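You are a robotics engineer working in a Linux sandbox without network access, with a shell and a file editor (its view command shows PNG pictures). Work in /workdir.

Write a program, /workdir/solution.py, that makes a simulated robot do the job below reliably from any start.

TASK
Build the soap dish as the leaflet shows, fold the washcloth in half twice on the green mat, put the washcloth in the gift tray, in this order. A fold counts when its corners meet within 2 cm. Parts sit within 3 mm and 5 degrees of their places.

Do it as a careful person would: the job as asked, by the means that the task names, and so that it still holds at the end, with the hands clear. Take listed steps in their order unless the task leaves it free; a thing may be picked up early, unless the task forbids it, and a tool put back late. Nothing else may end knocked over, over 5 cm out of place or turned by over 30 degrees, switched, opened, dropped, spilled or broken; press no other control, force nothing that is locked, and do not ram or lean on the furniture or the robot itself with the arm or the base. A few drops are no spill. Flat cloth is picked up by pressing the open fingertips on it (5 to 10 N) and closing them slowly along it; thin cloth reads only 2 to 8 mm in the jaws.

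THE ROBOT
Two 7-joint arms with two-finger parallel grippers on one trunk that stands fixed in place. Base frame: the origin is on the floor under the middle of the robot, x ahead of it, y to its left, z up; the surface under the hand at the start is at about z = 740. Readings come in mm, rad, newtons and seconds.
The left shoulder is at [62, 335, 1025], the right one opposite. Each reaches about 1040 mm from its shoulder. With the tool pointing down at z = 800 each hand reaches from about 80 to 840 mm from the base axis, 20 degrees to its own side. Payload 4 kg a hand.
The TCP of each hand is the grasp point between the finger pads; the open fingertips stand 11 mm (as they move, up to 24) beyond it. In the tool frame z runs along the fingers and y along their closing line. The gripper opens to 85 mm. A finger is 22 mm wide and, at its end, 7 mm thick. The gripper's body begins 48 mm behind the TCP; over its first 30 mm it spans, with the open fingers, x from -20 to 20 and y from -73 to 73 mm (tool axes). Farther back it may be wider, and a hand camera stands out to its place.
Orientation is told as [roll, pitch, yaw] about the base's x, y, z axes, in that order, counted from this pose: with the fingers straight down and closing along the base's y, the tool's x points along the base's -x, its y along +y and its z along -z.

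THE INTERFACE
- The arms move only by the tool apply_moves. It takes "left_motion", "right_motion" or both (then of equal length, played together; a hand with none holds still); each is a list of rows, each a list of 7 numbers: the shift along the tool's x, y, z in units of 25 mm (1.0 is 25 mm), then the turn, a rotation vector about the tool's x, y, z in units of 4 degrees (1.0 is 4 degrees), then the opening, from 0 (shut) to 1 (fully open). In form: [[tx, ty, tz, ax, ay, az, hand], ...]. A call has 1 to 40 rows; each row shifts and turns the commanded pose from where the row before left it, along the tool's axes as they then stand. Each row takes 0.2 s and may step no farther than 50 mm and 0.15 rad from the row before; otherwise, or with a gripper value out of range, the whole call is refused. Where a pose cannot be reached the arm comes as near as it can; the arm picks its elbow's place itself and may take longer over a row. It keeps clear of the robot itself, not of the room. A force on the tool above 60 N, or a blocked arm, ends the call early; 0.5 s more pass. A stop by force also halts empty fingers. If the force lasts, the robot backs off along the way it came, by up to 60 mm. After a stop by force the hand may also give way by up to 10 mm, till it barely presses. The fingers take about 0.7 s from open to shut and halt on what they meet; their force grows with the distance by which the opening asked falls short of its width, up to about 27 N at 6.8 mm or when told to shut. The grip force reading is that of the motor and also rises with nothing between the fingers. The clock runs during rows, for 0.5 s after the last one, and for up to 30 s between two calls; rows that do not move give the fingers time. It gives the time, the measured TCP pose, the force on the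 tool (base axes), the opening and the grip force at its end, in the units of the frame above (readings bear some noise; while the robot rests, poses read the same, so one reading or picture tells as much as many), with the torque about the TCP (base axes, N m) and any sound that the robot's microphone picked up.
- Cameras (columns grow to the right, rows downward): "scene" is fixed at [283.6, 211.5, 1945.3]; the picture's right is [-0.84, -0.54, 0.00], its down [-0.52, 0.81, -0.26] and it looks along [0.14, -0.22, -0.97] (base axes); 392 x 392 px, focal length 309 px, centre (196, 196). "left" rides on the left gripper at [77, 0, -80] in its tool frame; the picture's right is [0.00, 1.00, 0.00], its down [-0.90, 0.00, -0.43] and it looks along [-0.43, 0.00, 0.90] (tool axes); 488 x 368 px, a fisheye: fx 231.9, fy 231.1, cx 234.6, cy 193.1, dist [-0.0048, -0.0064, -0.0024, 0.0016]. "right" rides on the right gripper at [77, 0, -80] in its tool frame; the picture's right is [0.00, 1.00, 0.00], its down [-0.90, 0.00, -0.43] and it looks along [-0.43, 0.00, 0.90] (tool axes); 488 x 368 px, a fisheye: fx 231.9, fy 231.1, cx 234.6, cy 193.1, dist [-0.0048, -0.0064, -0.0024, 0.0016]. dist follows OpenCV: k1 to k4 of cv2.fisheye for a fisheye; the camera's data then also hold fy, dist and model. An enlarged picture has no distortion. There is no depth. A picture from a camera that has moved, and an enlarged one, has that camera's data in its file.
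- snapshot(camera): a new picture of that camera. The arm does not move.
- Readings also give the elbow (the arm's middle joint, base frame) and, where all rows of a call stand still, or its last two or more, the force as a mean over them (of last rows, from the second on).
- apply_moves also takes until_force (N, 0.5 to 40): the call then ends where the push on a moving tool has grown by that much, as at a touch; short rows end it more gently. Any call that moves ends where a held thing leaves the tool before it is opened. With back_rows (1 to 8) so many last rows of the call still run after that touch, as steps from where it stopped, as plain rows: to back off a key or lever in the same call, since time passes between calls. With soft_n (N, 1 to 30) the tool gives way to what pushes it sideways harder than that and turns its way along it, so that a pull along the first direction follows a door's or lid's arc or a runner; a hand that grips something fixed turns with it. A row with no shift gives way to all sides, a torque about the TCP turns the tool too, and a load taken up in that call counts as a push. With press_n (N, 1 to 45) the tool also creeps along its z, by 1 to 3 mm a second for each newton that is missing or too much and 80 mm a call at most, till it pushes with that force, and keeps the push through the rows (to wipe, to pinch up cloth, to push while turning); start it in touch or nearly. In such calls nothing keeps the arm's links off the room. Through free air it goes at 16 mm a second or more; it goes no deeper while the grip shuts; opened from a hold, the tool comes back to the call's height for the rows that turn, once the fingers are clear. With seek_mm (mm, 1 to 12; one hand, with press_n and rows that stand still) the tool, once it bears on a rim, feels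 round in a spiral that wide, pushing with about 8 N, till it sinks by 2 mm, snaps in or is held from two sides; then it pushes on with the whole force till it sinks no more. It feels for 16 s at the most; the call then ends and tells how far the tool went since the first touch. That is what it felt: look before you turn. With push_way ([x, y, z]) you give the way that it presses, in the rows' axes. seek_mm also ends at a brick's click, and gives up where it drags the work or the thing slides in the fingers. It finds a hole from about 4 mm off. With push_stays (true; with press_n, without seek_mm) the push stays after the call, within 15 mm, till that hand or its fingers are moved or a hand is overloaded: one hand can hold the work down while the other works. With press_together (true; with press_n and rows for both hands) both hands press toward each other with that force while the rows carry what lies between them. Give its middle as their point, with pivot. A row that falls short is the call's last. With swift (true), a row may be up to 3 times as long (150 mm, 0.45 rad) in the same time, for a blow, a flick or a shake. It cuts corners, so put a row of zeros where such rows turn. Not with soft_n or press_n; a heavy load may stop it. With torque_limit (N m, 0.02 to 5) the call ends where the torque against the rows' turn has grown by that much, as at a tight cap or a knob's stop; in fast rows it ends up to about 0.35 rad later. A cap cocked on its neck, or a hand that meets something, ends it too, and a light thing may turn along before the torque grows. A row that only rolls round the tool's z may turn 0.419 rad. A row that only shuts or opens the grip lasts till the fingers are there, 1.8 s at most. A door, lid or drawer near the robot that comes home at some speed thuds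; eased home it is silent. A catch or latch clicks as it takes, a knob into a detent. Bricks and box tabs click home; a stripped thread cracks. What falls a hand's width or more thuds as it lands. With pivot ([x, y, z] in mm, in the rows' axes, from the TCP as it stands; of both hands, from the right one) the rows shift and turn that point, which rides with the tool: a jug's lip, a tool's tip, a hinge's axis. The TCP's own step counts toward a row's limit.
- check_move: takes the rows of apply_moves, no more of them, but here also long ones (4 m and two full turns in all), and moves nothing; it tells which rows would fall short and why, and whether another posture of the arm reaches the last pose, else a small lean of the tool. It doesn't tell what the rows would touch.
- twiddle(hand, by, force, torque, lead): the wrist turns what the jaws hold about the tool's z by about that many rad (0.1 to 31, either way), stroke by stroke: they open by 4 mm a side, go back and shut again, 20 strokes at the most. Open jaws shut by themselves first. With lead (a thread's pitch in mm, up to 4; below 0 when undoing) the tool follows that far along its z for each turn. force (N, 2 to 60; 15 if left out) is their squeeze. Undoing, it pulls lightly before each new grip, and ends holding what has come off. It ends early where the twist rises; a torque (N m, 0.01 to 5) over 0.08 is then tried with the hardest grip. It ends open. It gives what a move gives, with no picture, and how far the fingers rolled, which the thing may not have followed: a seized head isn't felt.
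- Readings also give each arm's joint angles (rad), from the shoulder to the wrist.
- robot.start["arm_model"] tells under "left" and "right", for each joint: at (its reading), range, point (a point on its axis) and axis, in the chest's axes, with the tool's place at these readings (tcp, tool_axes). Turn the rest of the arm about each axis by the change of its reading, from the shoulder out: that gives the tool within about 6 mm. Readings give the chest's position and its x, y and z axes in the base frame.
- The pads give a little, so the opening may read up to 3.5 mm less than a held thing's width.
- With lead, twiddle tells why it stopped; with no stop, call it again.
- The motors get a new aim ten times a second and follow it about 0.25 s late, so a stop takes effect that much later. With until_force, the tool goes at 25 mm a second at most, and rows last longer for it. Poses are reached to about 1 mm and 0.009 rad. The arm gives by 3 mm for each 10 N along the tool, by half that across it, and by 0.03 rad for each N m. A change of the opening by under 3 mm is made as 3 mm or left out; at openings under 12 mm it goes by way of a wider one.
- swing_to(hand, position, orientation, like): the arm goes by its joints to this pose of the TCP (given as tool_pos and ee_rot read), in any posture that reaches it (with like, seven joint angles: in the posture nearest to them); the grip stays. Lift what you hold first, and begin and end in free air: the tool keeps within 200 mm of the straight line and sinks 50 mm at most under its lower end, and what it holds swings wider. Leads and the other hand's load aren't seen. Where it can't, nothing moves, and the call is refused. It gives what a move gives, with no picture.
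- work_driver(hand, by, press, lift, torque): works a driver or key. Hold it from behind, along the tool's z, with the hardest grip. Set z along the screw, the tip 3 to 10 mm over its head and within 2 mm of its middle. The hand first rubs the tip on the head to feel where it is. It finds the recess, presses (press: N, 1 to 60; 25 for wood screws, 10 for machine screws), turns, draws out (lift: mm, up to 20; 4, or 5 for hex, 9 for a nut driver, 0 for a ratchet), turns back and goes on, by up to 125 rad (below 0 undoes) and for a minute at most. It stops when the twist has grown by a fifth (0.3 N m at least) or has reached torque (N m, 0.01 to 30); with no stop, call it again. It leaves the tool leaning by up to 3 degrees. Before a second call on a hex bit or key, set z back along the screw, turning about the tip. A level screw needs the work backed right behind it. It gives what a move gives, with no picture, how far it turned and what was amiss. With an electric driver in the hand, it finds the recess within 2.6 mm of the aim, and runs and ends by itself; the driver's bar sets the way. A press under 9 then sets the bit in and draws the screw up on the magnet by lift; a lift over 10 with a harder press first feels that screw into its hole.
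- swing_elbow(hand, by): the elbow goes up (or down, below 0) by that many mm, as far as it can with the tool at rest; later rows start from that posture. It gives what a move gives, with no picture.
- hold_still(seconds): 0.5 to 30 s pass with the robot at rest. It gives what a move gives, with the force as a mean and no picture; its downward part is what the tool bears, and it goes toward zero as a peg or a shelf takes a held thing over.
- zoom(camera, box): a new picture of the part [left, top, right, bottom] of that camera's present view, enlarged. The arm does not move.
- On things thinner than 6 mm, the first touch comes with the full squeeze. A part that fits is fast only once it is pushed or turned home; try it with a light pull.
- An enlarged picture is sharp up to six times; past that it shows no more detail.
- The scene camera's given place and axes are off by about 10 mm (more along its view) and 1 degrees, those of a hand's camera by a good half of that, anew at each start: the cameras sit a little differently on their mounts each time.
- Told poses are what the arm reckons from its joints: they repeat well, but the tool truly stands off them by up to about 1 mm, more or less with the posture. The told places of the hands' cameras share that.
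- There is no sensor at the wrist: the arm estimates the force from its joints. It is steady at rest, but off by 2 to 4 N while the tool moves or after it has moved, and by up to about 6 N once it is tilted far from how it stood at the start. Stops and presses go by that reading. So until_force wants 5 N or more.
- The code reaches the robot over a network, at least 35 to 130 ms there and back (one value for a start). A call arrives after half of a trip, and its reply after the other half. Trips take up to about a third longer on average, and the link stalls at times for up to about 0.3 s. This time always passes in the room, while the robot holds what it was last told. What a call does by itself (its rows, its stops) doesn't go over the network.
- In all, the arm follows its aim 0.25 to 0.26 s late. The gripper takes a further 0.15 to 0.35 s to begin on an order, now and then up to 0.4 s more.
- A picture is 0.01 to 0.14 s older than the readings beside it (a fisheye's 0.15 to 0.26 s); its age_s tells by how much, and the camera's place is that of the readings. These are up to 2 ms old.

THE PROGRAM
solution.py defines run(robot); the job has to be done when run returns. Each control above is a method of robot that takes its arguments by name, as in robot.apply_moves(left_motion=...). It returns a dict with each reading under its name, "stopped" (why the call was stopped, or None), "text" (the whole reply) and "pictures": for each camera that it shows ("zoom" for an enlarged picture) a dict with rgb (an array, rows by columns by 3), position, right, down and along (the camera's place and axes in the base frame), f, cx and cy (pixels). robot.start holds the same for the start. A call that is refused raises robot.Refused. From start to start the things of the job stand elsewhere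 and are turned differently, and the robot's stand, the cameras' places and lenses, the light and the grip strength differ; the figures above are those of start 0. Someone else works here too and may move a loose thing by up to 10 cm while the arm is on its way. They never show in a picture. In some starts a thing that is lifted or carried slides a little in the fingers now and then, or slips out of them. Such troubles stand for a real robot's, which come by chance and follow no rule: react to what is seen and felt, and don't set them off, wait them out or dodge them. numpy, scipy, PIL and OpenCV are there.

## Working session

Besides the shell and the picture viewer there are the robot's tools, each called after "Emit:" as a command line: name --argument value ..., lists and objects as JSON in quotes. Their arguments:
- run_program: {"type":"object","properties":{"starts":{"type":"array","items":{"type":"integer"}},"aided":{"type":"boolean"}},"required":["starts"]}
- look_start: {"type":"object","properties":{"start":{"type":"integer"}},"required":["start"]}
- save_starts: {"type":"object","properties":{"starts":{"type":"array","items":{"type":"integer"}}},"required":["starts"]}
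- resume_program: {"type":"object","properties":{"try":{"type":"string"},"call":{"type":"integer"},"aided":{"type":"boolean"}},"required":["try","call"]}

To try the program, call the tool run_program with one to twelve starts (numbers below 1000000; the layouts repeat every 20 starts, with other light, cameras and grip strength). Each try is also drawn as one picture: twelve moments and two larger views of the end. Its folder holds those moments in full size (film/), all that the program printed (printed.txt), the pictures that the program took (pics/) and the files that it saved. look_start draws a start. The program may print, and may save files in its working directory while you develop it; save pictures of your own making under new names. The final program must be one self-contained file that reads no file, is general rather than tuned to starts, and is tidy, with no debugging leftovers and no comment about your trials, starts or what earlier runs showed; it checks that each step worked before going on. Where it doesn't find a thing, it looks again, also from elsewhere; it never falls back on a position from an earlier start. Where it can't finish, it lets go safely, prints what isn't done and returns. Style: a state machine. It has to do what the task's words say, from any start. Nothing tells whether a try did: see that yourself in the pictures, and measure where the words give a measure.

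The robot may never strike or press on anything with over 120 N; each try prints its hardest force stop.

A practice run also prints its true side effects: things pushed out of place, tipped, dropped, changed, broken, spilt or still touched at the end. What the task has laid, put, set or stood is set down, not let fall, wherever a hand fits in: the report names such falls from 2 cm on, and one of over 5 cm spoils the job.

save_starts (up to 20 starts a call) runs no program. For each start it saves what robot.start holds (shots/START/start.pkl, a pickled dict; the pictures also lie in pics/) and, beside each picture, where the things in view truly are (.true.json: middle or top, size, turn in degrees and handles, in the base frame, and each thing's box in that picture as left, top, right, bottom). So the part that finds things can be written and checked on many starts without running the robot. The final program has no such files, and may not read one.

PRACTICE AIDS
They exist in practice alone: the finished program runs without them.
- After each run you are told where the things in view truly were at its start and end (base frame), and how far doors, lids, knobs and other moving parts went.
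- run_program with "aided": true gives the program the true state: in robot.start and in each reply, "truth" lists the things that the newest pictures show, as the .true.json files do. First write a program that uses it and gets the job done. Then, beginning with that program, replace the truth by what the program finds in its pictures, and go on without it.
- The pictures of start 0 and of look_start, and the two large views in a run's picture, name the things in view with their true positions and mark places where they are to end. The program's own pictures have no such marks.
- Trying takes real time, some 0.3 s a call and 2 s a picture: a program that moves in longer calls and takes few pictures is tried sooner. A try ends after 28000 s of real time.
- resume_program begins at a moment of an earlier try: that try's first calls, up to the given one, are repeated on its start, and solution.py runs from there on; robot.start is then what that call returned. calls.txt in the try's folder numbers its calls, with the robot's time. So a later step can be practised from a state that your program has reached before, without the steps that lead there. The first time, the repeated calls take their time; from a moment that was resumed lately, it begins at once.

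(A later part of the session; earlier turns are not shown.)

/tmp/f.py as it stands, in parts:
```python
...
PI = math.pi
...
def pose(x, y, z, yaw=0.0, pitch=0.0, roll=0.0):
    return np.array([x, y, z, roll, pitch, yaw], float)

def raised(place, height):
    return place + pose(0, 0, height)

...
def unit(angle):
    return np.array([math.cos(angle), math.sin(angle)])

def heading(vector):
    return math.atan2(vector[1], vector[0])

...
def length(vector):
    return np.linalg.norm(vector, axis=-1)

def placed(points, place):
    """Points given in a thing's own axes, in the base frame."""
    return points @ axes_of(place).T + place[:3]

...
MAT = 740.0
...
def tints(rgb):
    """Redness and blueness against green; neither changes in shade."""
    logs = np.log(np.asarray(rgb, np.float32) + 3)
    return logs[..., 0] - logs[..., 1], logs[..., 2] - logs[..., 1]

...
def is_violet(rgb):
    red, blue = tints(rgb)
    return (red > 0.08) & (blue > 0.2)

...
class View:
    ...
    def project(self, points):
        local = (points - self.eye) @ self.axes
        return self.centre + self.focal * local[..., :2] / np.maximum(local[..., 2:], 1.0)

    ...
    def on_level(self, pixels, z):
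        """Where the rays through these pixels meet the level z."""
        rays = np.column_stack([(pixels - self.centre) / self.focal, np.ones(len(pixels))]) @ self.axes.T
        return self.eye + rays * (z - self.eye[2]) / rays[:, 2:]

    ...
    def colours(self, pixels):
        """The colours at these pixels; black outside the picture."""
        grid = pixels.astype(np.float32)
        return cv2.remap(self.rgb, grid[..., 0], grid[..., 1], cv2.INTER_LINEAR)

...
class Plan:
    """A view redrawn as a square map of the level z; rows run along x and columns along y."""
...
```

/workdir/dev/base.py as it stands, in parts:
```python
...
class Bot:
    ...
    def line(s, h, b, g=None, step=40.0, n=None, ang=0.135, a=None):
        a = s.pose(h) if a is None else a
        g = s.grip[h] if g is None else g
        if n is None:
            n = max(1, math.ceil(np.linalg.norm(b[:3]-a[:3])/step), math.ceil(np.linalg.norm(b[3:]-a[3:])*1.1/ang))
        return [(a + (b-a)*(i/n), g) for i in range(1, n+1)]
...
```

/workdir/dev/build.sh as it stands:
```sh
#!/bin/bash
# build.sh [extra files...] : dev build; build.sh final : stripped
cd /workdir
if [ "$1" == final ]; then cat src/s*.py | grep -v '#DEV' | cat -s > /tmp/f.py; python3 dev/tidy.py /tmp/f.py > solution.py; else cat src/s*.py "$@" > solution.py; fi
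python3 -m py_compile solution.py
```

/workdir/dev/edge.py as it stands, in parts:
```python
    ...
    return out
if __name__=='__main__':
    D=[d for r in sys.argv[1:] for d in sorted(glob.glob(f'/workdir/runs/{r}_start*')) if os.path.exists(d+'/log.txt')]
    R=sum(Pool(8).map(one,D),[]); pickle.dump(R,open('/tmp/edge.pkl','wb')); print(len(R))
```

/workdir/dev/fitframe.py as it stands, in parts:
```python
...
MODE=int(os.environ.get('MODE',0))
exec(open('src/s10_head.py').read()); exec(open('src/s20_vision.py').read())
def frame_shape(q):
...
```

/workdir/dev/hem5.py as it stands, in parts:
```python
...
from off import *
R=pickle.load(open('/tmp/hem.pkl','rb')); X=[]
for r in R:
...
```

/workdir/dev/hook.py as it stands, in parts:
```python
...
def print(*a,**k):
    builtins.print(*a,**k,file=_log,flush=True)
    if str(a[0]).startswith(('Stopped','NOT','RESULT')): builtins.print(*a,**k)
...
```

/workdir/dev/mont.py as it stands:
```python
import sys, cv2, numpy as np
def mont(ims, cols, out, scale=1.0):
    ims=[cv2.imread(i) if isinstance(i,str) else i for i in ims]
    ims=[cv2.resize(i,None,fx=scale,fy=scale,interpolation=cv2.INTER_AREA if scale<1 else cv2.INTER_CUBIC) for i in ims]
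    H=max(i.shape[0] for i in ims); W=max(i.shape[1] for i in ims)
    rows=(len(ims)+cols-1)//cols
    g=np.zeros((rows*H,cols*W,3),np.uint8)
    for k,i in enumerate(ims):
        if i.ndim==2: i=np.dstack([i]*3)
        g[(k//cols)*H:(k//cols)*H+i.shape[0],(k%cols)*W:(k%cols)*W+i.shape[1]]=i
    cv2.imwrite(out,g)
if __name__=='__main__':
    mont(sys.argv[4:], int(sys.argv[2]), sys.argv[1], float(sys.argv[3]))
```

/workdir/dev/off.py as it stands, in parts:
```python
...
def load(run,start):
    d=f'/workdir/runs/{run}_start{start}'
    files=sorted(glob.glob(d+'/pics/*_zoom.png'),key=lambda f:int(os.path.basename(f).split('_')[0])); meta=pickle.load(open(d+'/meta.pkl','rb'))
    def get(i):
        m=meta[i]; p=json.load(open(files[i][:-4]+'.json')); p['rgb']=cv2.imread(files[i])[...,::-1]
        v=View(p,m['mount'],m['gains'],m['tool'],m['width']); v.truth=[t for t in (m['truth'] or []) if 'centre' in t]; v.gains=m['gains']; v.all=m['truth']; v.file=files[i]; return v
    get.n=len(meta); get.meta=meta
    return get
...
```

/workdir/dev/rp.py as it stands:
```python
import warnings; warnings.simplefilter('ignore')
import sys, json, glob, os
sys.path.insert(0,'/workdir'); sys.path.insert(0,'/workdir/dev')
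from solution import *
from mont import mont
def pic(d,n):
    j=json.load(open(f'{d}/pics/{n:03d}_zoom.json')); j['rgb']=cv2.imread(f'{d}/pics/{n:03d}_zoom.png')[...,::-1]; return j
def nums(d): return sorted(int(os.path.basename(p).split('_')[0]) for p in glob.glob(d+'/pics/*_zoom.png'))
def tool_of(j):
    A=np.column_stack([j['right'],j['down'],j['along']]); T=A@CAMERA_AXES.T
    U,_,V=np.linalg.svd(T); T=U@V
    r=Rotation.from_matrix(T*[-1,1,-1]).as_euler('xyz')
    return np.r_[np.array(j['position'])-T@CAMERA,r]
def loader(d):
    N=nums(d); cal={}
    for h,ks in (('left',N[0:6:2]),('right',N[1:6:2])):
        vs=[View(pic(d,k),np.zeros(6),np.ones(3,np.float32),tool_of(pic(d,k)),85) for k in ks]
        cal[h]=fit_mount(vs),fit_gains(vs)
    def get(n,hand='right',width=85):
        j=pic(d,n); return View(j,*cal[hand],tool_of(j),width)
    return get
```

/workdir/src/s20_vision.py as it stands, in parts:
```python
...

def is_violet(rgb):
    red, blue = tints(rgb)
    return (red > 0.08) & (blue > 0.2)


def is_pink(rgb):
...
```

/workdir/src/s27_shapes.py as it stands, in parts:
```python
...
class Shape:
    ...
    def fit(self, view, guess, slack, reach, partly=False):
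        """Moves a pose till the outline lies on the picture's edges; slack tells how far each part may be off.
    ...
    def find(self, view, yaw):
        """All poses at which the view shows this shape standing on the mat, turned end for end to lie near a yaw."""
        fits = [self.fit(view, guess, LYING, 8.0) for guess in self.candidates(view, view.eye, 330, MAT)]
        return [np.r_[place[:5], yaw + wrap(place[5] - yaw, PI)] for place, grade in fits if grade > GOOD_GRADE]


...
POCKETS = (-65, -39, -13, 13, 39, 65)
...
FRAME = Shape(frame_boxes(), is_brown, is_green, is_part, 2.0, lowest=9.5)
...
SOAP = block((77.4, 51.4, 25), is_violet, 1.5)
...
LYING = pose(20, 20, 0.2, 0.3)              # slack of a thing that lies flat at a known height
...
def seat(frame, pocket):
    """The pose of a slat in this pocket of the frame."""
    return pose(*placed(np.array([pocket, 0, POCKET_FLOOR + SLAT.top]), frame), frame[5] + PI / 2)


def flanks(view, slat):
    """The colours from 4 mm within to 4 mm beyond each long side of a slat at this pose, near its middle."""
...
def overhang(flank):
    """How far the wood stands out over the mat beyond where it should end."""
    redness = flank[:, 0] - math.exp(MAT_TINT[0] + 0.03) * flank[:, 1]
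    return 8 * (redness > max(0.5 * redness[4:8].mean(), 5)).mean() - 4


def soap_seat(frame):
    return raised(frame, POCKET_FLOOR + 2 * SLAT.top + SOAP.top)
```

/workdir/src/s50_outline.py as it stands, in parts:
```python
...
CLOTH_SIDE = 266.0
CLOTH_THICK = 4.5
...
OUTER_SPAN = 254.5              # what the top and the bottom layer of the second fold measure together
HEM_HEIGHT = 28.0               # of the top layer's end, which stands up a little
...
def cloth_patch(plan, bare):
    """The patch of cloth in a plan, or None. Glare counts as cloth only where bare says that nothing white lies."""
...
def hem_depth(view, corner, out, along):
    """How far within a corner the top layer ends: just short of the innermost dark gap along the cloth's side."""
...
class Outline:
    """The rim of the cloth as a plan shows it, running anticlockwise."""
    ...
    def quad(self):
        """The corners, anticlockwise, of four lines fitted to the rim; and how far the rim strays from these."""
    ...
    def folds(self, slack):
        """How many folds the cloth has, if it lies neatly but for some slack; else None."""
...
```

View /workdir/v/a.png

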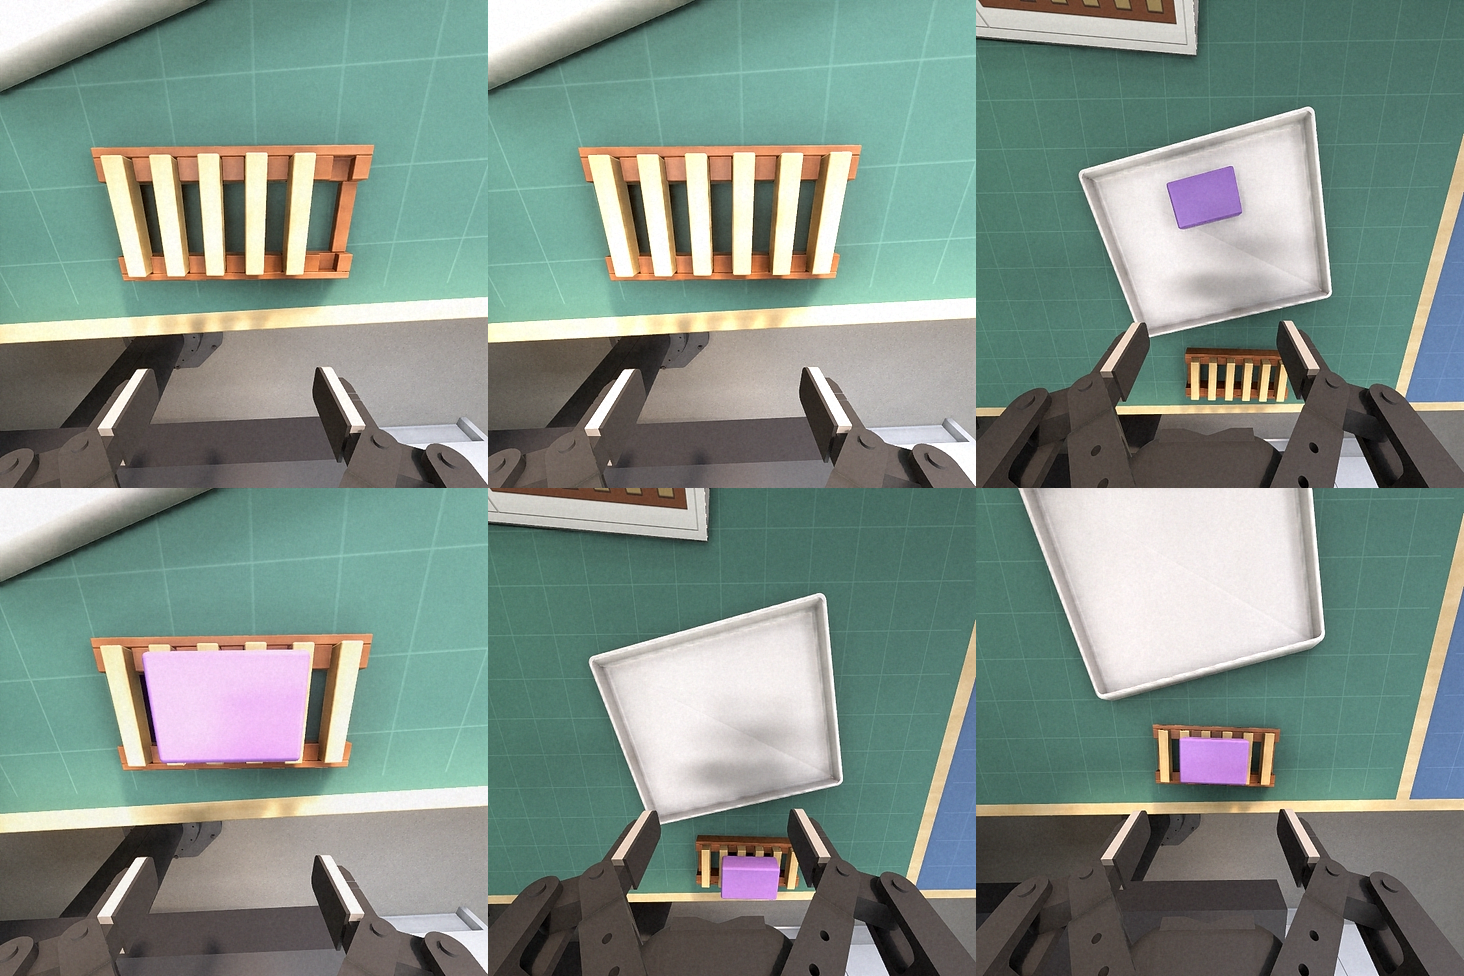

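```bash
cd /workdir; cat > dev/soapstat.py <<'EOF'
import sys; sys.path.insert(0,'/workdir/dev')
from rp import *
from multiprocessing import Pool
import pickle
def one(d):
    out=[]
    try: g=loader(d); N=nums(d); g(N[0])
    except Exception as e: return out
    for n in N:
        j=json.load(open(f'{d}/pics/{n:03d}_zoom.json'))
        if not (abs(j['position'][2]-910)<25 and 205<j['f']<240): continue
        v=g(n)
        fr=FRAME.find(v,0.0)
        if not fr: continue
        f=min(fr,key=lambda p:length(p[:2]-v.eye[:2]))
        f,gr=FRAME.fit(v,f,LYING,6.0)
        top=raised(soap_seat(f),12.5)
        pts=placed(np.stack(np.meshgrid(np.arange(-34,35,2.),np.arange(-22,23,2.),[0.]),-1)[:,:,0],top)
        c=v.colours(v.project(pts)).reshape(-1,3)
        r,b=tints(c)
        out.append((d,n,f,c))
    return out
if __name__=='__main__':
    D=[d for r in sys.argv[1:] for d in sorted(glob.glob(f'/workdir/runs/{r}_start*'))]
    R=sum(Pool(8).map(one,D),[]); pickle.dump(R,open('/tmp/soap.pkl','wb')); print(len(R))
EOF
nproc; time OMP_NUM_THREADS=1 timeout 500 python3 dev/soapstat.py 069 068 062 2>&1 | tail -3
cat > /tmp/b.py <<'EOF'
import sys; sys.path.insert(0,'/workdir/dev')
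from rp import *
import pickle
R=pickle.load(open('/tmp/soap.pkl','rb')); seen=set()
for d,n,f,c in R:
    r,b=tints(c)
    if np.median(b)>0.05 and np.median(r)>0 and d not in seen:
        seen.add(d); print(d[-12:],n,'violet %.2f'%is_violet(c).mean(),'rgb',np.median(c,0).round(),'Gmax',c[:,1].max().round(),'red',np.percentile(r,[1,50]).round(2),'blue',np.percentile(b,[1,50]).round(2))
EOF
python3 /tmp/b.py
```

```text
2
495
069_start300 177 violet 1.00 rgb [149. 111. 182.] Gmax 131.0 red [0.26 0.29] blue [0.45 0.49]
069_start301 177 violet 1.00 rgb [169. 124. 198.] Gmax 144.0 red [0.27 0.3 ] blue [0.42 0.46]
069_start302 177 violet 1.00 rgb [192. 148. 226.] Gmax 172.0 red [0.22 0.26] blue [0.34 0.42]
069_start303 176 violet 1.00 rgb [163. 122. 193.] Gmax 140.0 red [0.25 0.28] blue [0.41 0.45]
069_start304 176 violet 1.00 rgb [182. 138. 215.] Gmax 163.0 red [0.25 0.27] blue [0.38 0.43]
069_start305 176 violet 1.00 rgb [168. 128. 199.] Gmax 146.0 red [0.25 0.28] blue [0.41 0.45]
069_start306 372 violet 0.00 rgb [261. 233. 247.] Gmax 246.0 red [0.07 0.11] blue [0.02 0.06]
069_start307 183 violet 1.00 rgb [178. 131. 219.] Gmax 160.0 red [0.26 0.3 ] blue [0.42 0.5 ]
069_start308 176 violet 0.94 rgb [248. 184. 248.] Gmax 218.0 red [0.19 0.3 ] blue [0.14 0.3 ]
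069_start309 180 violet 1.00 rgb [178. 132. 212.] Gmax 154.0 red [0.27 0.29] blue [0.41 0.46]
069_start310 176 violet 0.66 rgb [250. 197. 253.] Gmax 218.0 red [0.17 0.24] blue [0.16 0.25]
069_start311 178 violet 1.00 rgb [159. 117. 190.] Gmax 143.0 red [0.26 0.3 ] blue [0.42 0.48]
068_start180 182 violet 1.00 rgb [184. 134. 215.] Gmax 152.0 red [0.28 0.31] blue [0.43 0.47]
068_start181 181 violet 1.00 rgb [223. 170. 264.] Gmax 191.0 red [0.23 0.26] blue [0.36 0.43]
068_start182 222 violet 1.00 rgb [162. 118. 197.] Gmax 131.0 red [0.28 0.31] blue [0.46 0.5 ]
068_start184 182 violet 1.00 rgb [175. 131. 213.] Gmax 155.0 red [0.25 0.29] blue [0.44 0.48]
068_start185 177 violet 1.00 rgb [213. 163. 250.] Gmax 186.0 red [0.23 0.27] blue [0.34 0.42]
068_start187 176 violet 1.00 rgb [181. 136. 214.] Gmax 171.0 red [0.25 0.28] blue [0.33 0.45]
068_start189 212 violet 1.00 rgb [188. 141. 230.] Gmax 161.0 red [0.25 0.28] blue [0.43 0.48]
068_start190 182 violet 1.00 rgb [159. 119. 195.] Gmax 135.0 red [0.26 0.29] blue [0.44 0.49]
068_start193 176 violet 1.00 rgb [173. 124. 201.] Gmax 144.0 red [0.29 0.32] blue [0.43 0.47]
068_start194 177 violet 1.00 rgb [166. 125. 195.] Gmax 159.0 red [0.24 0.28] blue [0.33 0.44]
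068_start197 176 violet 1.00 rgb [207. 157. 246.] Gmax 169.0 red [0.25 0.27] blue [0.4  0.44]
068_start199 213 violet 1.00 rgb [221. 165. 239.] Gmax 181.0 red [0.24 0.28] blue [0.29 0.36]
062_start104 215 violet 1.00 rgb [206. 157. 248.] Gmax 199.0 red [0.22 0.26] blue [0.32 0.44]
062_start112 217 violet 1.00 rgb [191. 139. 223.] Gmax 151.0 red [0.28 0.32] blue [0.43 0.47]
062_start113 217 violet 1.00 rgb [160. 123. 194.] Gmax 146.0 red [0.23 0.26] blue [0.37 0.45]
062_start117 176 violet 1.00 rgb [198. 149. 236.] Gmax 165.0 red [0.25 0.28] blue [0.41 0.45]
062_start118 176 violet 1.00 rgb [204. 145. 226.] Gmax 161.0 red [0.31 0.34] blue [0.4  0.44]
062_start120 182 violet 1.00 rgb [207. 155. 243.] Gmax 175.0 red [0.25 0.28] blue [0.39 0.44]
062_start121 182 violet 1.00 rgb [196. 145. 225.] Gmax 165.0 red [0.26 0.29] blue [0.35 0.42]
062_start122 177 violet 1.00 rgb [173. 131. 207.] Gmax 147.0 red [0.25 0.27] blue [0.4  0.45]
062_start123 176 violet 1.00 rgb [161. 121. 194.] Gmax 152.0 red [0.24 0.28] blue [0.41 0.46]
062_start125 183 violet 0.69 rgb [240. 185. 246.] Gmax 215.0 red [0.22 0.25] blue [0.14 0.28]
062_start130 182 violet 1.00 rgb [209. 159. 244.] Gmax 179.0 red [0.23 0.27] blue [0.35 0.42]
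/062_start87 177 violet 1.00 rgb [169. 125. 207.] Gmax 154.0 red [0.24 0.28] blue [0.41 0.48]
real	4m23.358s
user	8m32.414s
sys	0m3.969s
```

```bash
cd /workdir; cat > /tmp/a.py <<'EOF'
import sys; sys.path.insert(0,'/workdir/dev')
from rp import *
d='/workdir/runs/069_start306'; g=loader(d)
a,b=g(168),g(169)
pix=np.stack(np.meshgrid(np.arange(40,450,10.),np.arange(40,450,10.)),-1)
P=a.on_level(pix.reshape(-1,2),770).reshape(*pix.shape[:2],3)
print(np.median(a.colours(pix)/(b.colours(b.project(P))+1e-3),axis=(0,1)))
v=g(177); f=FRAME.fit(v,pose(441,-341,740,math.radians(-93)),LYING,6.0); print(f); f=f[0]
np.set_printoptions(linewidth=200,suppress=True)
for p in POCKETS:
    S=flanks(v,seat(f,p)); print(p,[is_violet(s).mean().round(2) for s in S],[round(overhang(s),1) for s in S],[s[[2,30]].round().tolist() for s in S])
print(SOAP.fit(v,soap_seat(f),LYING,10.0))
mont([f'{d}/pics/{n:03d}_zoom.png' for n in (161,168,169)],3,'/workdir/v/a.png',0.8)
EOF
python3 /tmp/a.py
```

```text
[1.1336539 1.1319535 1.1310465]
(array([ 439.80245516, -342.2258253 ,  739.87570278,    0.        ,
          0.        ,   -1.61712887]), np.float64(1.0))
-65 [np.float64(0.45), np.float64(0.0)] [np.float64(1.8), np.float64(-0.1)] [[[128.0, 98.0, 61.0], [181.0, 132.0, 193.0]], [[252.0, 245.0, 210.0], [101.0, 137.0, 122.0]]]
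-39 [np.float64(0.0), np.float64(0.24)] [np.float64(4.0), np.float64(4.0)] [[[252.0, 212.0, 240.0], [253.0, 215.0, 241.0]], [[252.0, 212.0, 240.0], [193.0, 141.0, 204.0]]]
-13 [np.float64(0.0), np.float64(0.0)] [np.float64(4.0), np.float64(4.0)] [[[252.0, 206.0, 240.0], [251.0, 199.0, 240.0]], [[252.0, 210.0, 239.0], [253.0, 215.0, 241.0]]]
13 [np.float64(1.0), np.float64(1.0)] [np.float64(4.0), np.float64(4.0)] [[[249.0, 192.0, 241.0], [249.0, 192.0, 240.0]], [[249.0, 192.0, 239.0], [251.0, 196.0, 240.0]]]
39 [np.float64(0.0), np.float64(1.0)] [np.float64(-0.1), np.float64(4.0)] [[[254.0, 203.0, 241.0], [62.0, 70.0, 66.0]], [[249.0, 191.0, 241.0], [249.0, 192.0, 240.0]]]
65 [np.float64(0.0), np.float64(0.0)] [np.float64(0.4), np.float64(-0.6)] [[[252.0, 245.0, 224.0], [118.0, 156.0, 139.0]], [[124.0, 87.0, 54.0], [61.0, 69.0, 64.0]]]
(array([ 440.48767159, -339.57528166,  780.41641184,    0.        ,    0.        ,   -1.61340851]), np.float64(0.559478021978022))
```

View /workdir/v/a.png

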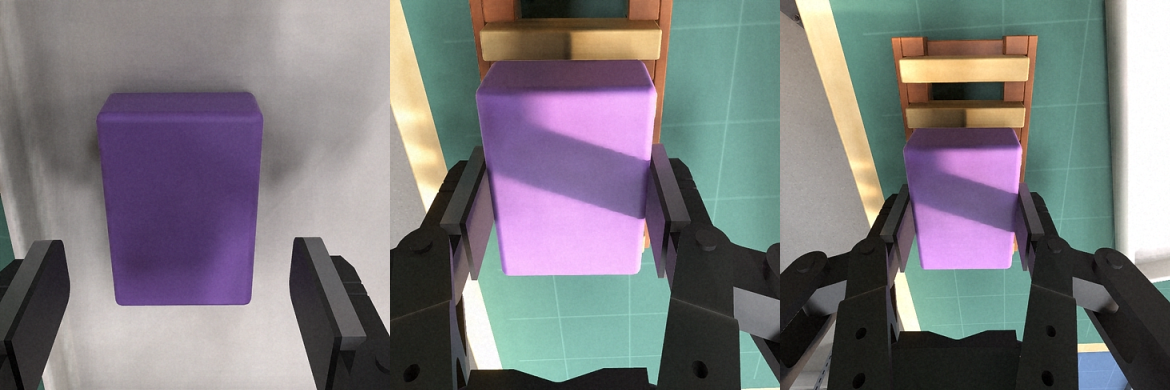

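```bash
cd /workdir; python3 - <<'EOF'
p='src/s20_vision.py'; s=open(p).read()
old='''def is_violet(rgb):
    red, blue = tints(rgb)
    return (red > 0.08) & (blue > 0.2)
'''
new='''def is_violet(rgb):
    """The soap's colour, which pales where it is so bright that its blue is clipped."""
    red, blue = tints(rgb)
    return (red > 0.08) & (blue > np.clip(0.2 - (rgb[..., 1] - 170) / 375, 0.04, 0.2))
'''
assert old in s; open(p,'w').write(s.replace(old,new))
EOF
bash dev/build.sh final
cat > dev/cr.py <<'EOF'
import sys; sys.path.insert(0,'/workdir/dev')
from rp import *
from multiprocessing import Pool
np.set_printoptions(linewidth=200,suppress=True)
def one(d):
    g=loader(d); out=[d]; last=None; folds=0
    for n in nums(d)[10:]:
        j=json.load(open(f'{d}/pics/{n:03d}_zoom.json')); z=j['position'][2]
        hand='left' if j['position'][1]>-60 else 'right'
        if abs(z-1085)<3 or (abs(z-1085)<60 and j['f']<200 and abs(z-1080)>2.5 and z>1030):
            v=g(n,hand); res=None
            for h in (4.5,9,18):
                plan=Plan(v,v.eye+[30,0,0],300,MAT+h+(5 if v.eye[1]<-150 and h==18 else 0))
                patch=cloth_patch(plan,(plan.xy[...,0]>v.eye[0]-170)&(plan.xy[...,1]>-150 if v.eye[1]>-150 else False))
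                if patch is None: break
                o=Outline(plan,patch); a=o.area/CLOTH_SIDE**2; res=o
                if a>(0.62 if h==4.5 else 0.34): break
            if res is None: out.append(f'{n} none'); continue
            c,s=o.quad(); last=o
            out.append(f'{n} {o.middle.round()} area {a:.2f} folds {o.folds(0)} sides {np.sort(length(c-np.roll(c,1,0))).round() if c is not None else 0} stray {s:.1f}')
        elif abs(z-1010)<25 and j['f']>600 and last is not None:
            v=g(n,hand); c,_=last.quad()
            corner,hem_end,_,fold_end=np.roll(c,-np.argmax(c@unit(-0.75*PI)),axis=0)
            o_,al=unit(heading(corner-fold_end)),unit(heading(corner-hem_end))
            top=hem_depth(v,np.r_[corner,(745 if corner[1]<-200 else 740)+HEM_HEIGHT],o_,al)
            out.append(f'   {n} CORNER top {top:.1f} side {length(corner-fold_end):.1f} bottom {2*length(corner-fold_end)-OUTER_SPAN-top:.1f}')
    return '\n'.join(out)
if __name__=='__main__':
    for t in Pool(2).map(one,['/workdir/runs/'+a for a in sys.argv[1:]]): print(t)
EOF
cat > /tmp/a.py <<'EOF'
import sys; sys.path.insert(0,'/workdir/dev')
from rp import *
import pickle
np.set_printoptions(linewidth=200,suppress=True,precision=2)
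R=pickle.load(open('/tmp/soap.pkl','rb'))
for key in ('069_start306','069_start310','062_start125','069_start308'):
    g=None;k=0
    for d,n,f,c in R:
        if d.endswith(key) and is_violet(c).mean()>0.3 and k<3:
            g=g or loader(d); v=g(n); k+=1
            s,gr=SOAP.fit(v,soap_seat(f),LYING,10.0)
            print(key,n,'violet',is_violet(c).mean().round(2),[round(float(max(is_violet(s).mean() for s in flanks(v,seat(f,p)))),2) for p in POCKETS],(s-soap_seat(f))[[0,1,5]],round(gr,2))
print(max(is_violet(c).mean() for d,n,f,c in R if is_violet(c).mean()<0.3))
EOF
OMP_NUM_THREADS=1 python3 /tmp/a.py; time OMP_NUM_THREADS=1 python3 dev/cr.py 069_start300 069_start305 069_start311 069_start309
```

```text
069_start306 372 violet 0.74 [0.0, 1.0, 1.0, 1.0, 0.36, 0.45] [0.42 2.42 0.01] 0.74
069_start306 374 violet 1.0 [0.0, 1.0, 1.0, 1.0, 1.0, 0.0] [ 0.43  1.92 -0.  ] 0.95
069_start306 382 violet 1.0 [0.0, 1.0, 1.0, 1.0, 1.0, 0.45] [ 0.67  2.16 -0.  ] 0.82
069_start310 176 violet 1.0 [0.0, 1.0, 1.0, 1.0, 1.0, 0.0] [ 1.53  0.25 -0.  ] 0.96
069_start310 177 violet 1.0 [0.0, 1.0, 1.0, 1.0, 1.0, 0.0] [ 1.47  0.28 -0.  ] 0.96
069_start310 263 violet 1.0 [0.0, 1.0, 1.0, 1.0, 1.0, 0.0] [ 1.51  0.3  -0.  ] 0.96
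062_start125 183 violet 1.0 [0.15, 1.0, 1.0, 1.0, 1.0, 0.0] [-0.15  1.41 -0.  ] 0.96
062_start125 184 violet 1.0 [0.15, 1.0, 1.0, 1.0, 1.0, 0.0] [-0.2   1.42 -0.  ] 0.96
062_start125 379 violet 1.0 [0.09, 1.0, 1.0, 1.0, 1.0, 0.0] [-0.11  1.36 -0.  ] 0.96
069_start308 176 violet 1.0 [0.45, 1.0, 1.0, 1.0, 1.0, 0.0] [-0.22  1.1   0.  ] 0.96
069_start308 263 violet 1.0 [0.45, 1.0, 1.0, 1.0, 1.0, 0.0] [-0.02  1.26  0.01] 0.85
0.08819875776397515
/workdir/runs/069_start300
181 [557. 267.] area 0.42 folds None sides [132. 171. 179. 210.] stray 27.6
188 [554.  67.] area 0.54 folds None sides [138. 190. 206. 262.] stray 21.5
206 [528.  24.] area 1.02 folds 0 sides [266. 267. 267. 268.] stray 3.8
222 [457.  10.] area 0.51 folds 1 sides [130. 131. 272. 276.] stray 2.9
238 [453. -61.] area 0.25 folds 2 sides [126. 130. 133. 140.] stray 4.2
   241 CORNER top 15.8 side 140.3 bottom 10.3
253 [ 731. -124.] area 0.67 folds None sides [169. 196. 237. 284.] stray 44.3
258 [ 652. -278.] area 0.26 folds 2 sides [129. 132. 135. 142.] stray 4.9
   260 CORNER top 22.4 side 142.4 bottom 7.8
275 [534.  15.] area 0.37 folds None sides [128. 131. 206. 237.] stray 23.8
292 [477.  31.] area 0.48 folds None sides [ 78. 206. 214. 264.] stray 42.1
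298 [537.  27.] area 0.44 folds None sides [ 91. 197. 215. 219.] stray 34.8
305 [538.  24.] area 0.43 folds None sides [ 87. 202. 209. 218.] stray 34.0
311 [558.  37.] area 0.46 folds None sides [ 75. 212. 214. 253.] stray 37.4
328 [519.  34.] area 1.02 folds 0 sides [266. 267. 268. 269.] stray 3.3
347 [445.  24.] area 0.51 folds 1 sides [129. 132. 273. 279.] stray 4.0
362 [440. -51.] area 0.26 folds 2 sides [131. 131. 133. 143.] stray 4.7
   365 CORNER top 14.2 side 142.7 bottom 16.7
376 [ 740. -121.] area 0.58 folds None sides [138. 208. 235. 243.] stray 49.4
382 [ 646. -276.] area 0.26 folds 2 sides [130. 133. 135. 146.] stray 7.2
   384 CORNER top 17.9 side 146.0 bottom 19.6
398 [531.  -2.] area 0.38 folds None sides [105. 145. 207. 218.] stray 17.8
411 [536.  62.] area 0.57 folds None sides [175. 175. 182. 381.] stray 37.8
417 [516.  20.] area 0.60 folds None sides [ 18. 282. 294. 356.] stray 41.2
423 [481.  52.] area 0.56 folds None sides [114. 246. 263. 285.] stray 29.4
430 [555.  86.] area 0.53 folds None sides [127. 213. 248. 280.] stray 23.1
436 [547.  77.] area 0.55 folds None sides [145. 226. 239. 278.] stray 25.1
452 [521.  37.] area 1.02 folds 0 sides [266. 267. 268. 269.] stray 3.6
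471 [448.  28.] area 0.51 folds 1 sides [131. 133. 271. 275.] stray 3.0
486 [439. -47.] area 0.26 folds 2 sides [132. 132. 132. 144.] stray 6.7
   489 CORNER top 23.1 side 144.1 bottom 10.6
501 [524.  59.] area 0.46 folds None sides [148. 149. 178. 346.] stray 31.6
517 [456.   9.] area 0.43 folds None sides [125. 161. 171. 340.] stray 38.5
533 [454.  13.] area 0.43 folds None sides [ 89. 172. 254. 277.] stray 25.9
549 [464.  17.] area 0.43 folds None sides [106. 176. 235. 283.] stray 25.9
564 [513.  35.] area 0.78 folds None sides [205. 208. 265. 269.] stray 5.6
575 [521.  41.] area 0.78 folds None sides [202. 212. 261. 270.] stray 15.2
587 [486.  48.] area 0.62 folds None sides [134. 199. 277. 312.] stray 35.2
603 [529.  34.] area 1.01 folds 0 sides [263. 265. 268. 268.] stray 3.7
622 [456.  28.] area 0.52 folds 1 sides [130. 134. 272. 277.] stray 2.7
641 [444. -43.] area 0.26 folds 2 sides [131. 132. 135. 141.] stray 4.3
   647 CORNER top 16.9 side 140.8 bottom 10.2
668 [445. -43.] area 0.26 folds 2 sides [130. 130. 134. 140.] stray 3.0
   671 CORNER top 16.4 side 140.1 bottom 9.3
681 [ 729. -117.] area 0.57 folds None sides [158. 163. 230. 269.] stray 42.5
687 [ 648. -275.] area 0.26 folds 2 sides [130. 134. 134. 141.] stray 5.4
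   689 CORNER top 20.9 side 141.5 bottom 7.6
/workdir/runs/069_start305
180 [515. 311.] area 0.42 folds None sides [150. 173. 179. 181.] stray 31.1
187 [546. 174.] area 0.56 folds None sides [139. 204. 210. 254.] stray 24.2
205 [534. 140.] area 1.00 folds 0 sides [264. 264. 265. 266.] stray 5.5
221 [451. 129.] area 0.53 folds None sides [135. 143. 265. 273.] stray 7.6
238 [525. 151.] area 0.99 folds None sides [259. 259. 267. 269.] stray 5.3
255 [520. 148.] area 1.01 folds 0 sides [265. 266. 267. 267.] stray 3.1
271 [447. 140.] area 0.51 folds 1 sides [129. 132. 267. 279.] stray 3.9
286 [438.  71.] area 0.26 folds 2 sides [128. 131. 134. 141.] stray 4.6
   289 CORNER top 11.7 side 141.5 bottom 16.7
300 [ 856. -156.] area 1.00 folds None sides [ 38. 300. 474. 547.] stray 154.9
306 [ 675. -225.] area 0.26 folds 2 sides [130. 131. 138. 143.] stray 8.2
   308 CORNER top 10.2 side 142.8 bottom 20.9
319 [ 672. -229.] area 0.26 folds 2 sides [131. 132. 137. 139.] stray 7.8
333 [530.  86.] area 0.28 folds None sides [ 98. 109. 187. 239.] stray 22.0
344 [531.  74.] area 0.28 folds None sides [ 98. 108. 200. 238.] stray 22.1
357 [547.  63.] area 0.26 folds None sides [103. 117. 162. 169.] stray 18.6
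370 [533. 184.] area 0.53 folds None sides [131. 156. 261. 328.] stray 29.8
383 [532. 179.] area 0.65 folds None sides [180. 183. 276. 288.] stray 21.1
396 [530. 161.] area 0.44 folds None sides [174. 200. 235. 291.] stray 44.8
412 [544. 228.] area 0.46 folds None sides [105. 183. 189. 308.] stray 39.4
425 [519. 155.] area 0.47 folds None sides [128. 145. 230. 280.] stray 28.6
444 [524. 131.] area 0.82 folds None sides [215. 219. 263. 270.] stray 7.6
450 [535. 148.] area 0.70 folds None sides [203. 210. 218. 255.] stray 17.1
456 [548. 154.] area 0.72 folds None sides [181. 230. 245. 252.] stray 16.5
462 [540. 163.] area 0.67 folds None sides [188. 214. 219. 253.] stray 23.1
469 [551. 154.] area 0.66 folds None sides [166. 226. 231. 254.] stray 14.8
475 [542. 165.] area 0.65 folds None sides [178. 214. 221. 250.] stray 29.7
481 [551. 150.] area 0.58 folds None sides [168. 185. 225. 247.] stray 24.9
494 [531. 156.] area 0.62 folds None sides [166. 223. 266. 275.] stray 33.7
509 [519. 145.] area 1.01 folds 0 sides [265. 266. 266. 268.] stray 4.0
528 [449. 135.] area 0.51 folds 1 sides [127. 131. 272. 275.] stray 2.3
543 [443.  63.] area 0.25 folds 2 sides [130. 131. 133. 140.] stray 6.1
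   546 CORNER top 11.8 side 139.6 bottom 13.0
556 [ 843. -153.] area 0.91 folds None sides [ 80. 255. 475. 542.] stray 133.7
562 [ 678. -225.] area 0.26 folds 2 sides [130. 132. 137. 142.] stray 6.4
   564 CORNER top 12.0 side 142.0 bottom 17.4
/workdir/runs/069_start311
182 [456. 213.] area 0.38 folds None sides [ 85. 138. 224. 246.] stray 41.6
189 [504.  68.] area 0.49 folds None sides [136. 183. 195. 251.] stray 28.2
207 [496.  29.] area 1.00 folds 0 sides [261. 263. 269. 269.] stray 6.9
223 [425.  17.] area 0.51 folds 1 sides [130. 133. 270. 277.] stray 3.0
239 [418. -54.] area 0.26 folds 2 sides [129. 131. 135. 139.] stray 4.2
   241 CORNER top 19.6 side 139.2 bottom 4.3
255 [515.  73.] area 0.49 folds None sides [129. 170. 192. 369.] stray 46.7
272 [497.  22.] area 1.00 folds None sides [258. 264. 267. 269.] stray 6.8
289 [497.  26.] area 1.02 folds 0 sides [267. 267. 268. 270.] stray 2.7
308 [424.  16.] area 0.51 folds 1 sides [129. 134. 269. 281.] stray 4.2
324 [416. -54.] area 0.26 folds 2 sides [129. 130. 131. 145.] stray 5.4
   326 CORNER top 35.6 side 144.8 bottom -0.4
339 [475.  86.] area 0.71 folds None sides [166. 192. 245. 394.] stray 38.1
350 [477.  76.] area 0.71 folds None sides [175. 192. 234. 387.] stray 37.4
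360 [474.  88.] area 0.71 folds None sides [200. 262. 273. 285.] stray 31.9
367 [537.  -8.] area 0.70 folds None sides [187. 271. 274. 284.] stray 30.5
378 [471. -94.] area 0.21 folds None sides [ 86. 110. 128. 200.] stray 24.9
391 [467. -23.] area 0.31 folds None sides [125. 130. 187. 195.] stray 23.5
404 [505.  31.] area 0.41 folds None sides [ 93. 128. 249. 283.] stray 19.8
420 [480.  23.] area 0.75 folds None sides [156. 237. 266. 269.] stray 30.7
436 [492.  26.] area 1.02 folds 0 sides [266. 268. 268. 268.] stray 3.1
455 [421.  19.] area 0.52 folds 1 sides [130. 134. 271. 278.] stray 2.8
470 [413. -52.] area 0.26 folds 2 sides [129. 132. 134. 140.] stray 3.6
   472 CORNER top 16.1 side 139.5 bottom 8.4
493 [414. -52.] area 0.25 folds 2 sides [129. 132. 133. 139.] stray 4.5
   496 CORNER top 15.4 side 138.8 bottom 7.7
507 [ 606. -170.] area 0.57 folds None sides [133. 159. 261. 288.] stray 67.6
512 [ 540. -320.] area 0.26 folds 2 sides [132. 133. 134. 142.] stray 5.0
   514 CORNER top 13.4 side 142.4 bottom 17.0
/workdir/runs/069_start309
184 [525. 235.] area 0.39 folds None sides [141. 172. 172. 183.] stray 26.9
191 [521.  93.] area 0.53 folds None sides [139. 189. 208. 256.] stray 21.3
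209 [495.  64.] area 1.02 folds 0 sides [266. 266. 267. 269.] stray 4.6
225 [424.  50.] area 0.52 folds 1 sides [130. 134. 272. 274.] stray 3.1
241 [418. -23.] area 0.25 folds 2 sides [130. 130. 133. 139.] stray 3.1
   244 CORNER top 17.6 side 139.5 bottom 6.8
255 [ 677. -126.] area 0.59 folds None sides [148. 209. 239. 256.] stray 45.1
261 [ 605. -273.] area 0.27 folds 2 sides [129. 133. 136. 147.] stray 6.5
   263 CORNER top 32.1 side 147.4 bottom 8.2
278 [502.  38.] area 0.30 folds None sides [107. 127. 157. 215.] stray 22.6
284 [457.  81.] area 0.30 folds None sides [100. 130. 161. 207.] stray 22.8
301 [475.  64.] area 0.80 folds None sides [179. 246. 283. 284.] stray 31.2
317 [494.  73.] area 1.02 folds 0 sides [265. 267. 267. 270.] stray 5.1
337 [421.  65.] area 0.52 folds 1 sides [132. 133. 268. 278.] stray 4.4
352 [413.  -5.] area 0.26 folds 2 sides [131. 131. 134. 140.] stray 3.7
   355 CORNER top 16.4 side 140.3 bottom 9.7
366 [ 674. -114.] area 0.48 folds None sides [144. 166. 192. 274.] stray 48.5
371 [ 607. -268.] area 0.26 folds 2 sides [131. 134. 135. 139.] stray 5.8
   373 CORNER top 8.0 side 139.2 bottom 15.9
real	0m7.754s
user	0m13.758s
sys	0m0.582s
```

```bash
cd /workdir; cat > dev/hv2.py <<'EOF'
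import sys; sys.path.insert(0,'/workdir/dev')
from rp import *
np.set_printoptions(linewidth=200,suppress=True,precision=1)
TRUE={300:[[592,-331,748],[585,-330,775],[591,-342,756],[591,-338,751]],301:[[509,-307,748],[503,-309,774],[504,-318,755],[507,-319,748]],
302:[[602,-442,748],[599,-450,775],[601,-455,752],[605,-454,748]],303:[[576,-272,749],[572,-276,775],[572,-283,757],[577,-284,751]],
304:[[629,-222,749],[624,-226,775],[628,-235,757],[633,-237,752]],305:[[612,-262,748],[608,-276,750],[609,-279,755],[605,-268,774]],
307:[[567,-216,748],[558,-221,773],[561,-227,755],[565,-228,749]],308:[[490,-427,748],[482,-428,776],[486,-438,755],[488,-439,748]],
309:[[550,-335,775],[553,-323,748],[553,-339,748],[552,-341,764]],310:[[687,-384,748],[678,-386,774],[687,-401,760],[688,-397,755]],
311:[[483,-373,748],[476,-377,773],[477,-386,757],[481,-388,752]]}
def cases(st):
    d=f'/workdir/runs/069_start{st}'; g=loader(d); last=None; out=[]
    for n in nums(d)[10:]:
        j=json.load(open(f'{d}/pics/{n:03d}_zoom.json')); z=j['position'][2]
        hand='left' if j['position'][1]>-60 else 'right'
        if abs(z-1085)<3 or (abs(z-1085)<60 and j['f']<200 and abs(z-1080)>2.5 and z>1030): last=n,hand
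        elif abs(z-1010)<25 and j['f']>600 and last is not None:
            v=g(*last); tray=v.eye[1]<-150
            plan=Plan(v,v.eye+[30,0,0],300,MAT+18+5*tray)
            o=Outline(plan,cloth_patch(plan,(plan.xy[...,0]>v.eye[0]-170)&(plan.xy[...,1]>-150 if not tray else False)))
            c,_=o.quad()
            corner,hem_end,_,fold_end=np.roll(c,-np.argmax(c@unit(-0.75*PI)),axis=0)
            o_,al=unit(heading(corner-fold_end)),unit(heading(corner-hem_end))
            out.append((st,n,tray,g(n,hand),np.r_[corner,(745 if tray else 740)+HEM_HEIGHT],o_,al,length(corner-fold_end),None))
    if st in TRUE and out: out[-1]=out[-1][:-1]+(np.array(TRUE[st],float),)
    return out
def draw(case):
    st,n,tray,v,p,o_,al,side,T=case
    top=hem_depth(v,p,o_,al); im=np.clip(v.rgb[...,::-1],0,255).astype(np.uint8).copy()
    P=lambda x:tuple(v.project(np.array(x,float)).round().astype(int).tolist())
    dd=top-CLOTH_THICK/2
    cv2.line(im,P(p-[*(dd*o_),0]+[*(-5*al),0]),P(p-[*(dd*o_),0]+[*(10*al),0]),(0,0,255),1)
    cv2.circle(im,P(p),3,(255,0,0),-1)
    txt=f'{st}/{n} top {top:.1f} bot {2*side-OUTER_SPAN-top:.1f}'
    if T is not None:
        for t in T: cv2.circle(im,P(t),3,(0,255,0) if t[2]>770 else (0,255,255),-1)
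        T=T[np.argsort(T[:,2])]; dep=(p[:2]-T[:,:2])@o_
        print(txt,'true depth (low..top)',dep,'along',(p[:2]-T[:,:2])@al,'spread %.1f'%max(length(a[:2]-b[:2]) for a in T for b in T))
    cv2.putText(im,txt,(5,20),0,0.7,(0,0,0),2)
    return im
if __name__=='__main__':
    import pickle
    C=sum((cases(s) for s in TRUE),[]); pickle.dump(C,open('/tmp/hem.pkl','wb'))
    ims=[(c,draw(c)) for c in C]
    sel=[im for c,im in ims if c[0] in (300,309,311) or (c[0] in (305,310) and c[2])]
    mont(sel[:20],5,'/workdir/v/a.png',0.7)
EOF
python3 dev/hv2.py
```

```text
300/689 top 20.9 bot 7.6 true depth (low..top) [16.6  9.7  5.7 17.8] along [8.9 7.5 7.2 1.9] spread 13.4
301/278 top 14.4 bot 16.5 true depth (low..top) [16.1  4.   4.3 12.9] along [9.  9.4 6.2 3.5] spread 12.2
302/259 top 13.7 bot 7.8 true depth (low..top) [18.5  6.5  5.5 10.5] along [6.2 9.  4.9 3. ] spread 13.0
303/278 top 11.4 bot 6.7 true depth (low..top) [14.2  2.2  3.  10. ] along [7.2 8.7 3.6 3.4] spread 12.0
304/260 top 13.7 bot 15.7 true depth (low..top) [17.9  3.2  4.8 13.5] along [ 7.2 11.7  6.7  2.3] spread 15.5
305/564 top 12.0 bot 17.4 true depth (low..top) [22.3  7.8  5.  15.1] along [9.3 7.3 8.7 3.2] spread 17.3
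307/266 top 10.7 bot 11.9 true depth (low..top) [15.7  3.5  4.1  9.7] along [11.3 10.2  6.2  2.7] spread 12.5
308/258 top 16.1 bot 13.5 true depth (low..top) [18.2  6.   6.8 16.4] along [10.7  9.3  7.3  2.8] spread 12.5
309/373 top 8.0 bot 15.9 true depth (low..top) [20.2  4.2  2.3  8.5] along [8.5 6.6 5.4 4.1] spread 18.0
310/258 top 16.1 bot 18.2 true depth (low..top) [18.8  5.8  1.8 16.6] along [10.8 11.1  9.8  1.7] spread 17.5
311/514 top 13.4 bot 17.0 true depth (low..top) [17.   2.   3.9 12.8] along [10.7  8.5  4.5  3.7] spread 15.1
```

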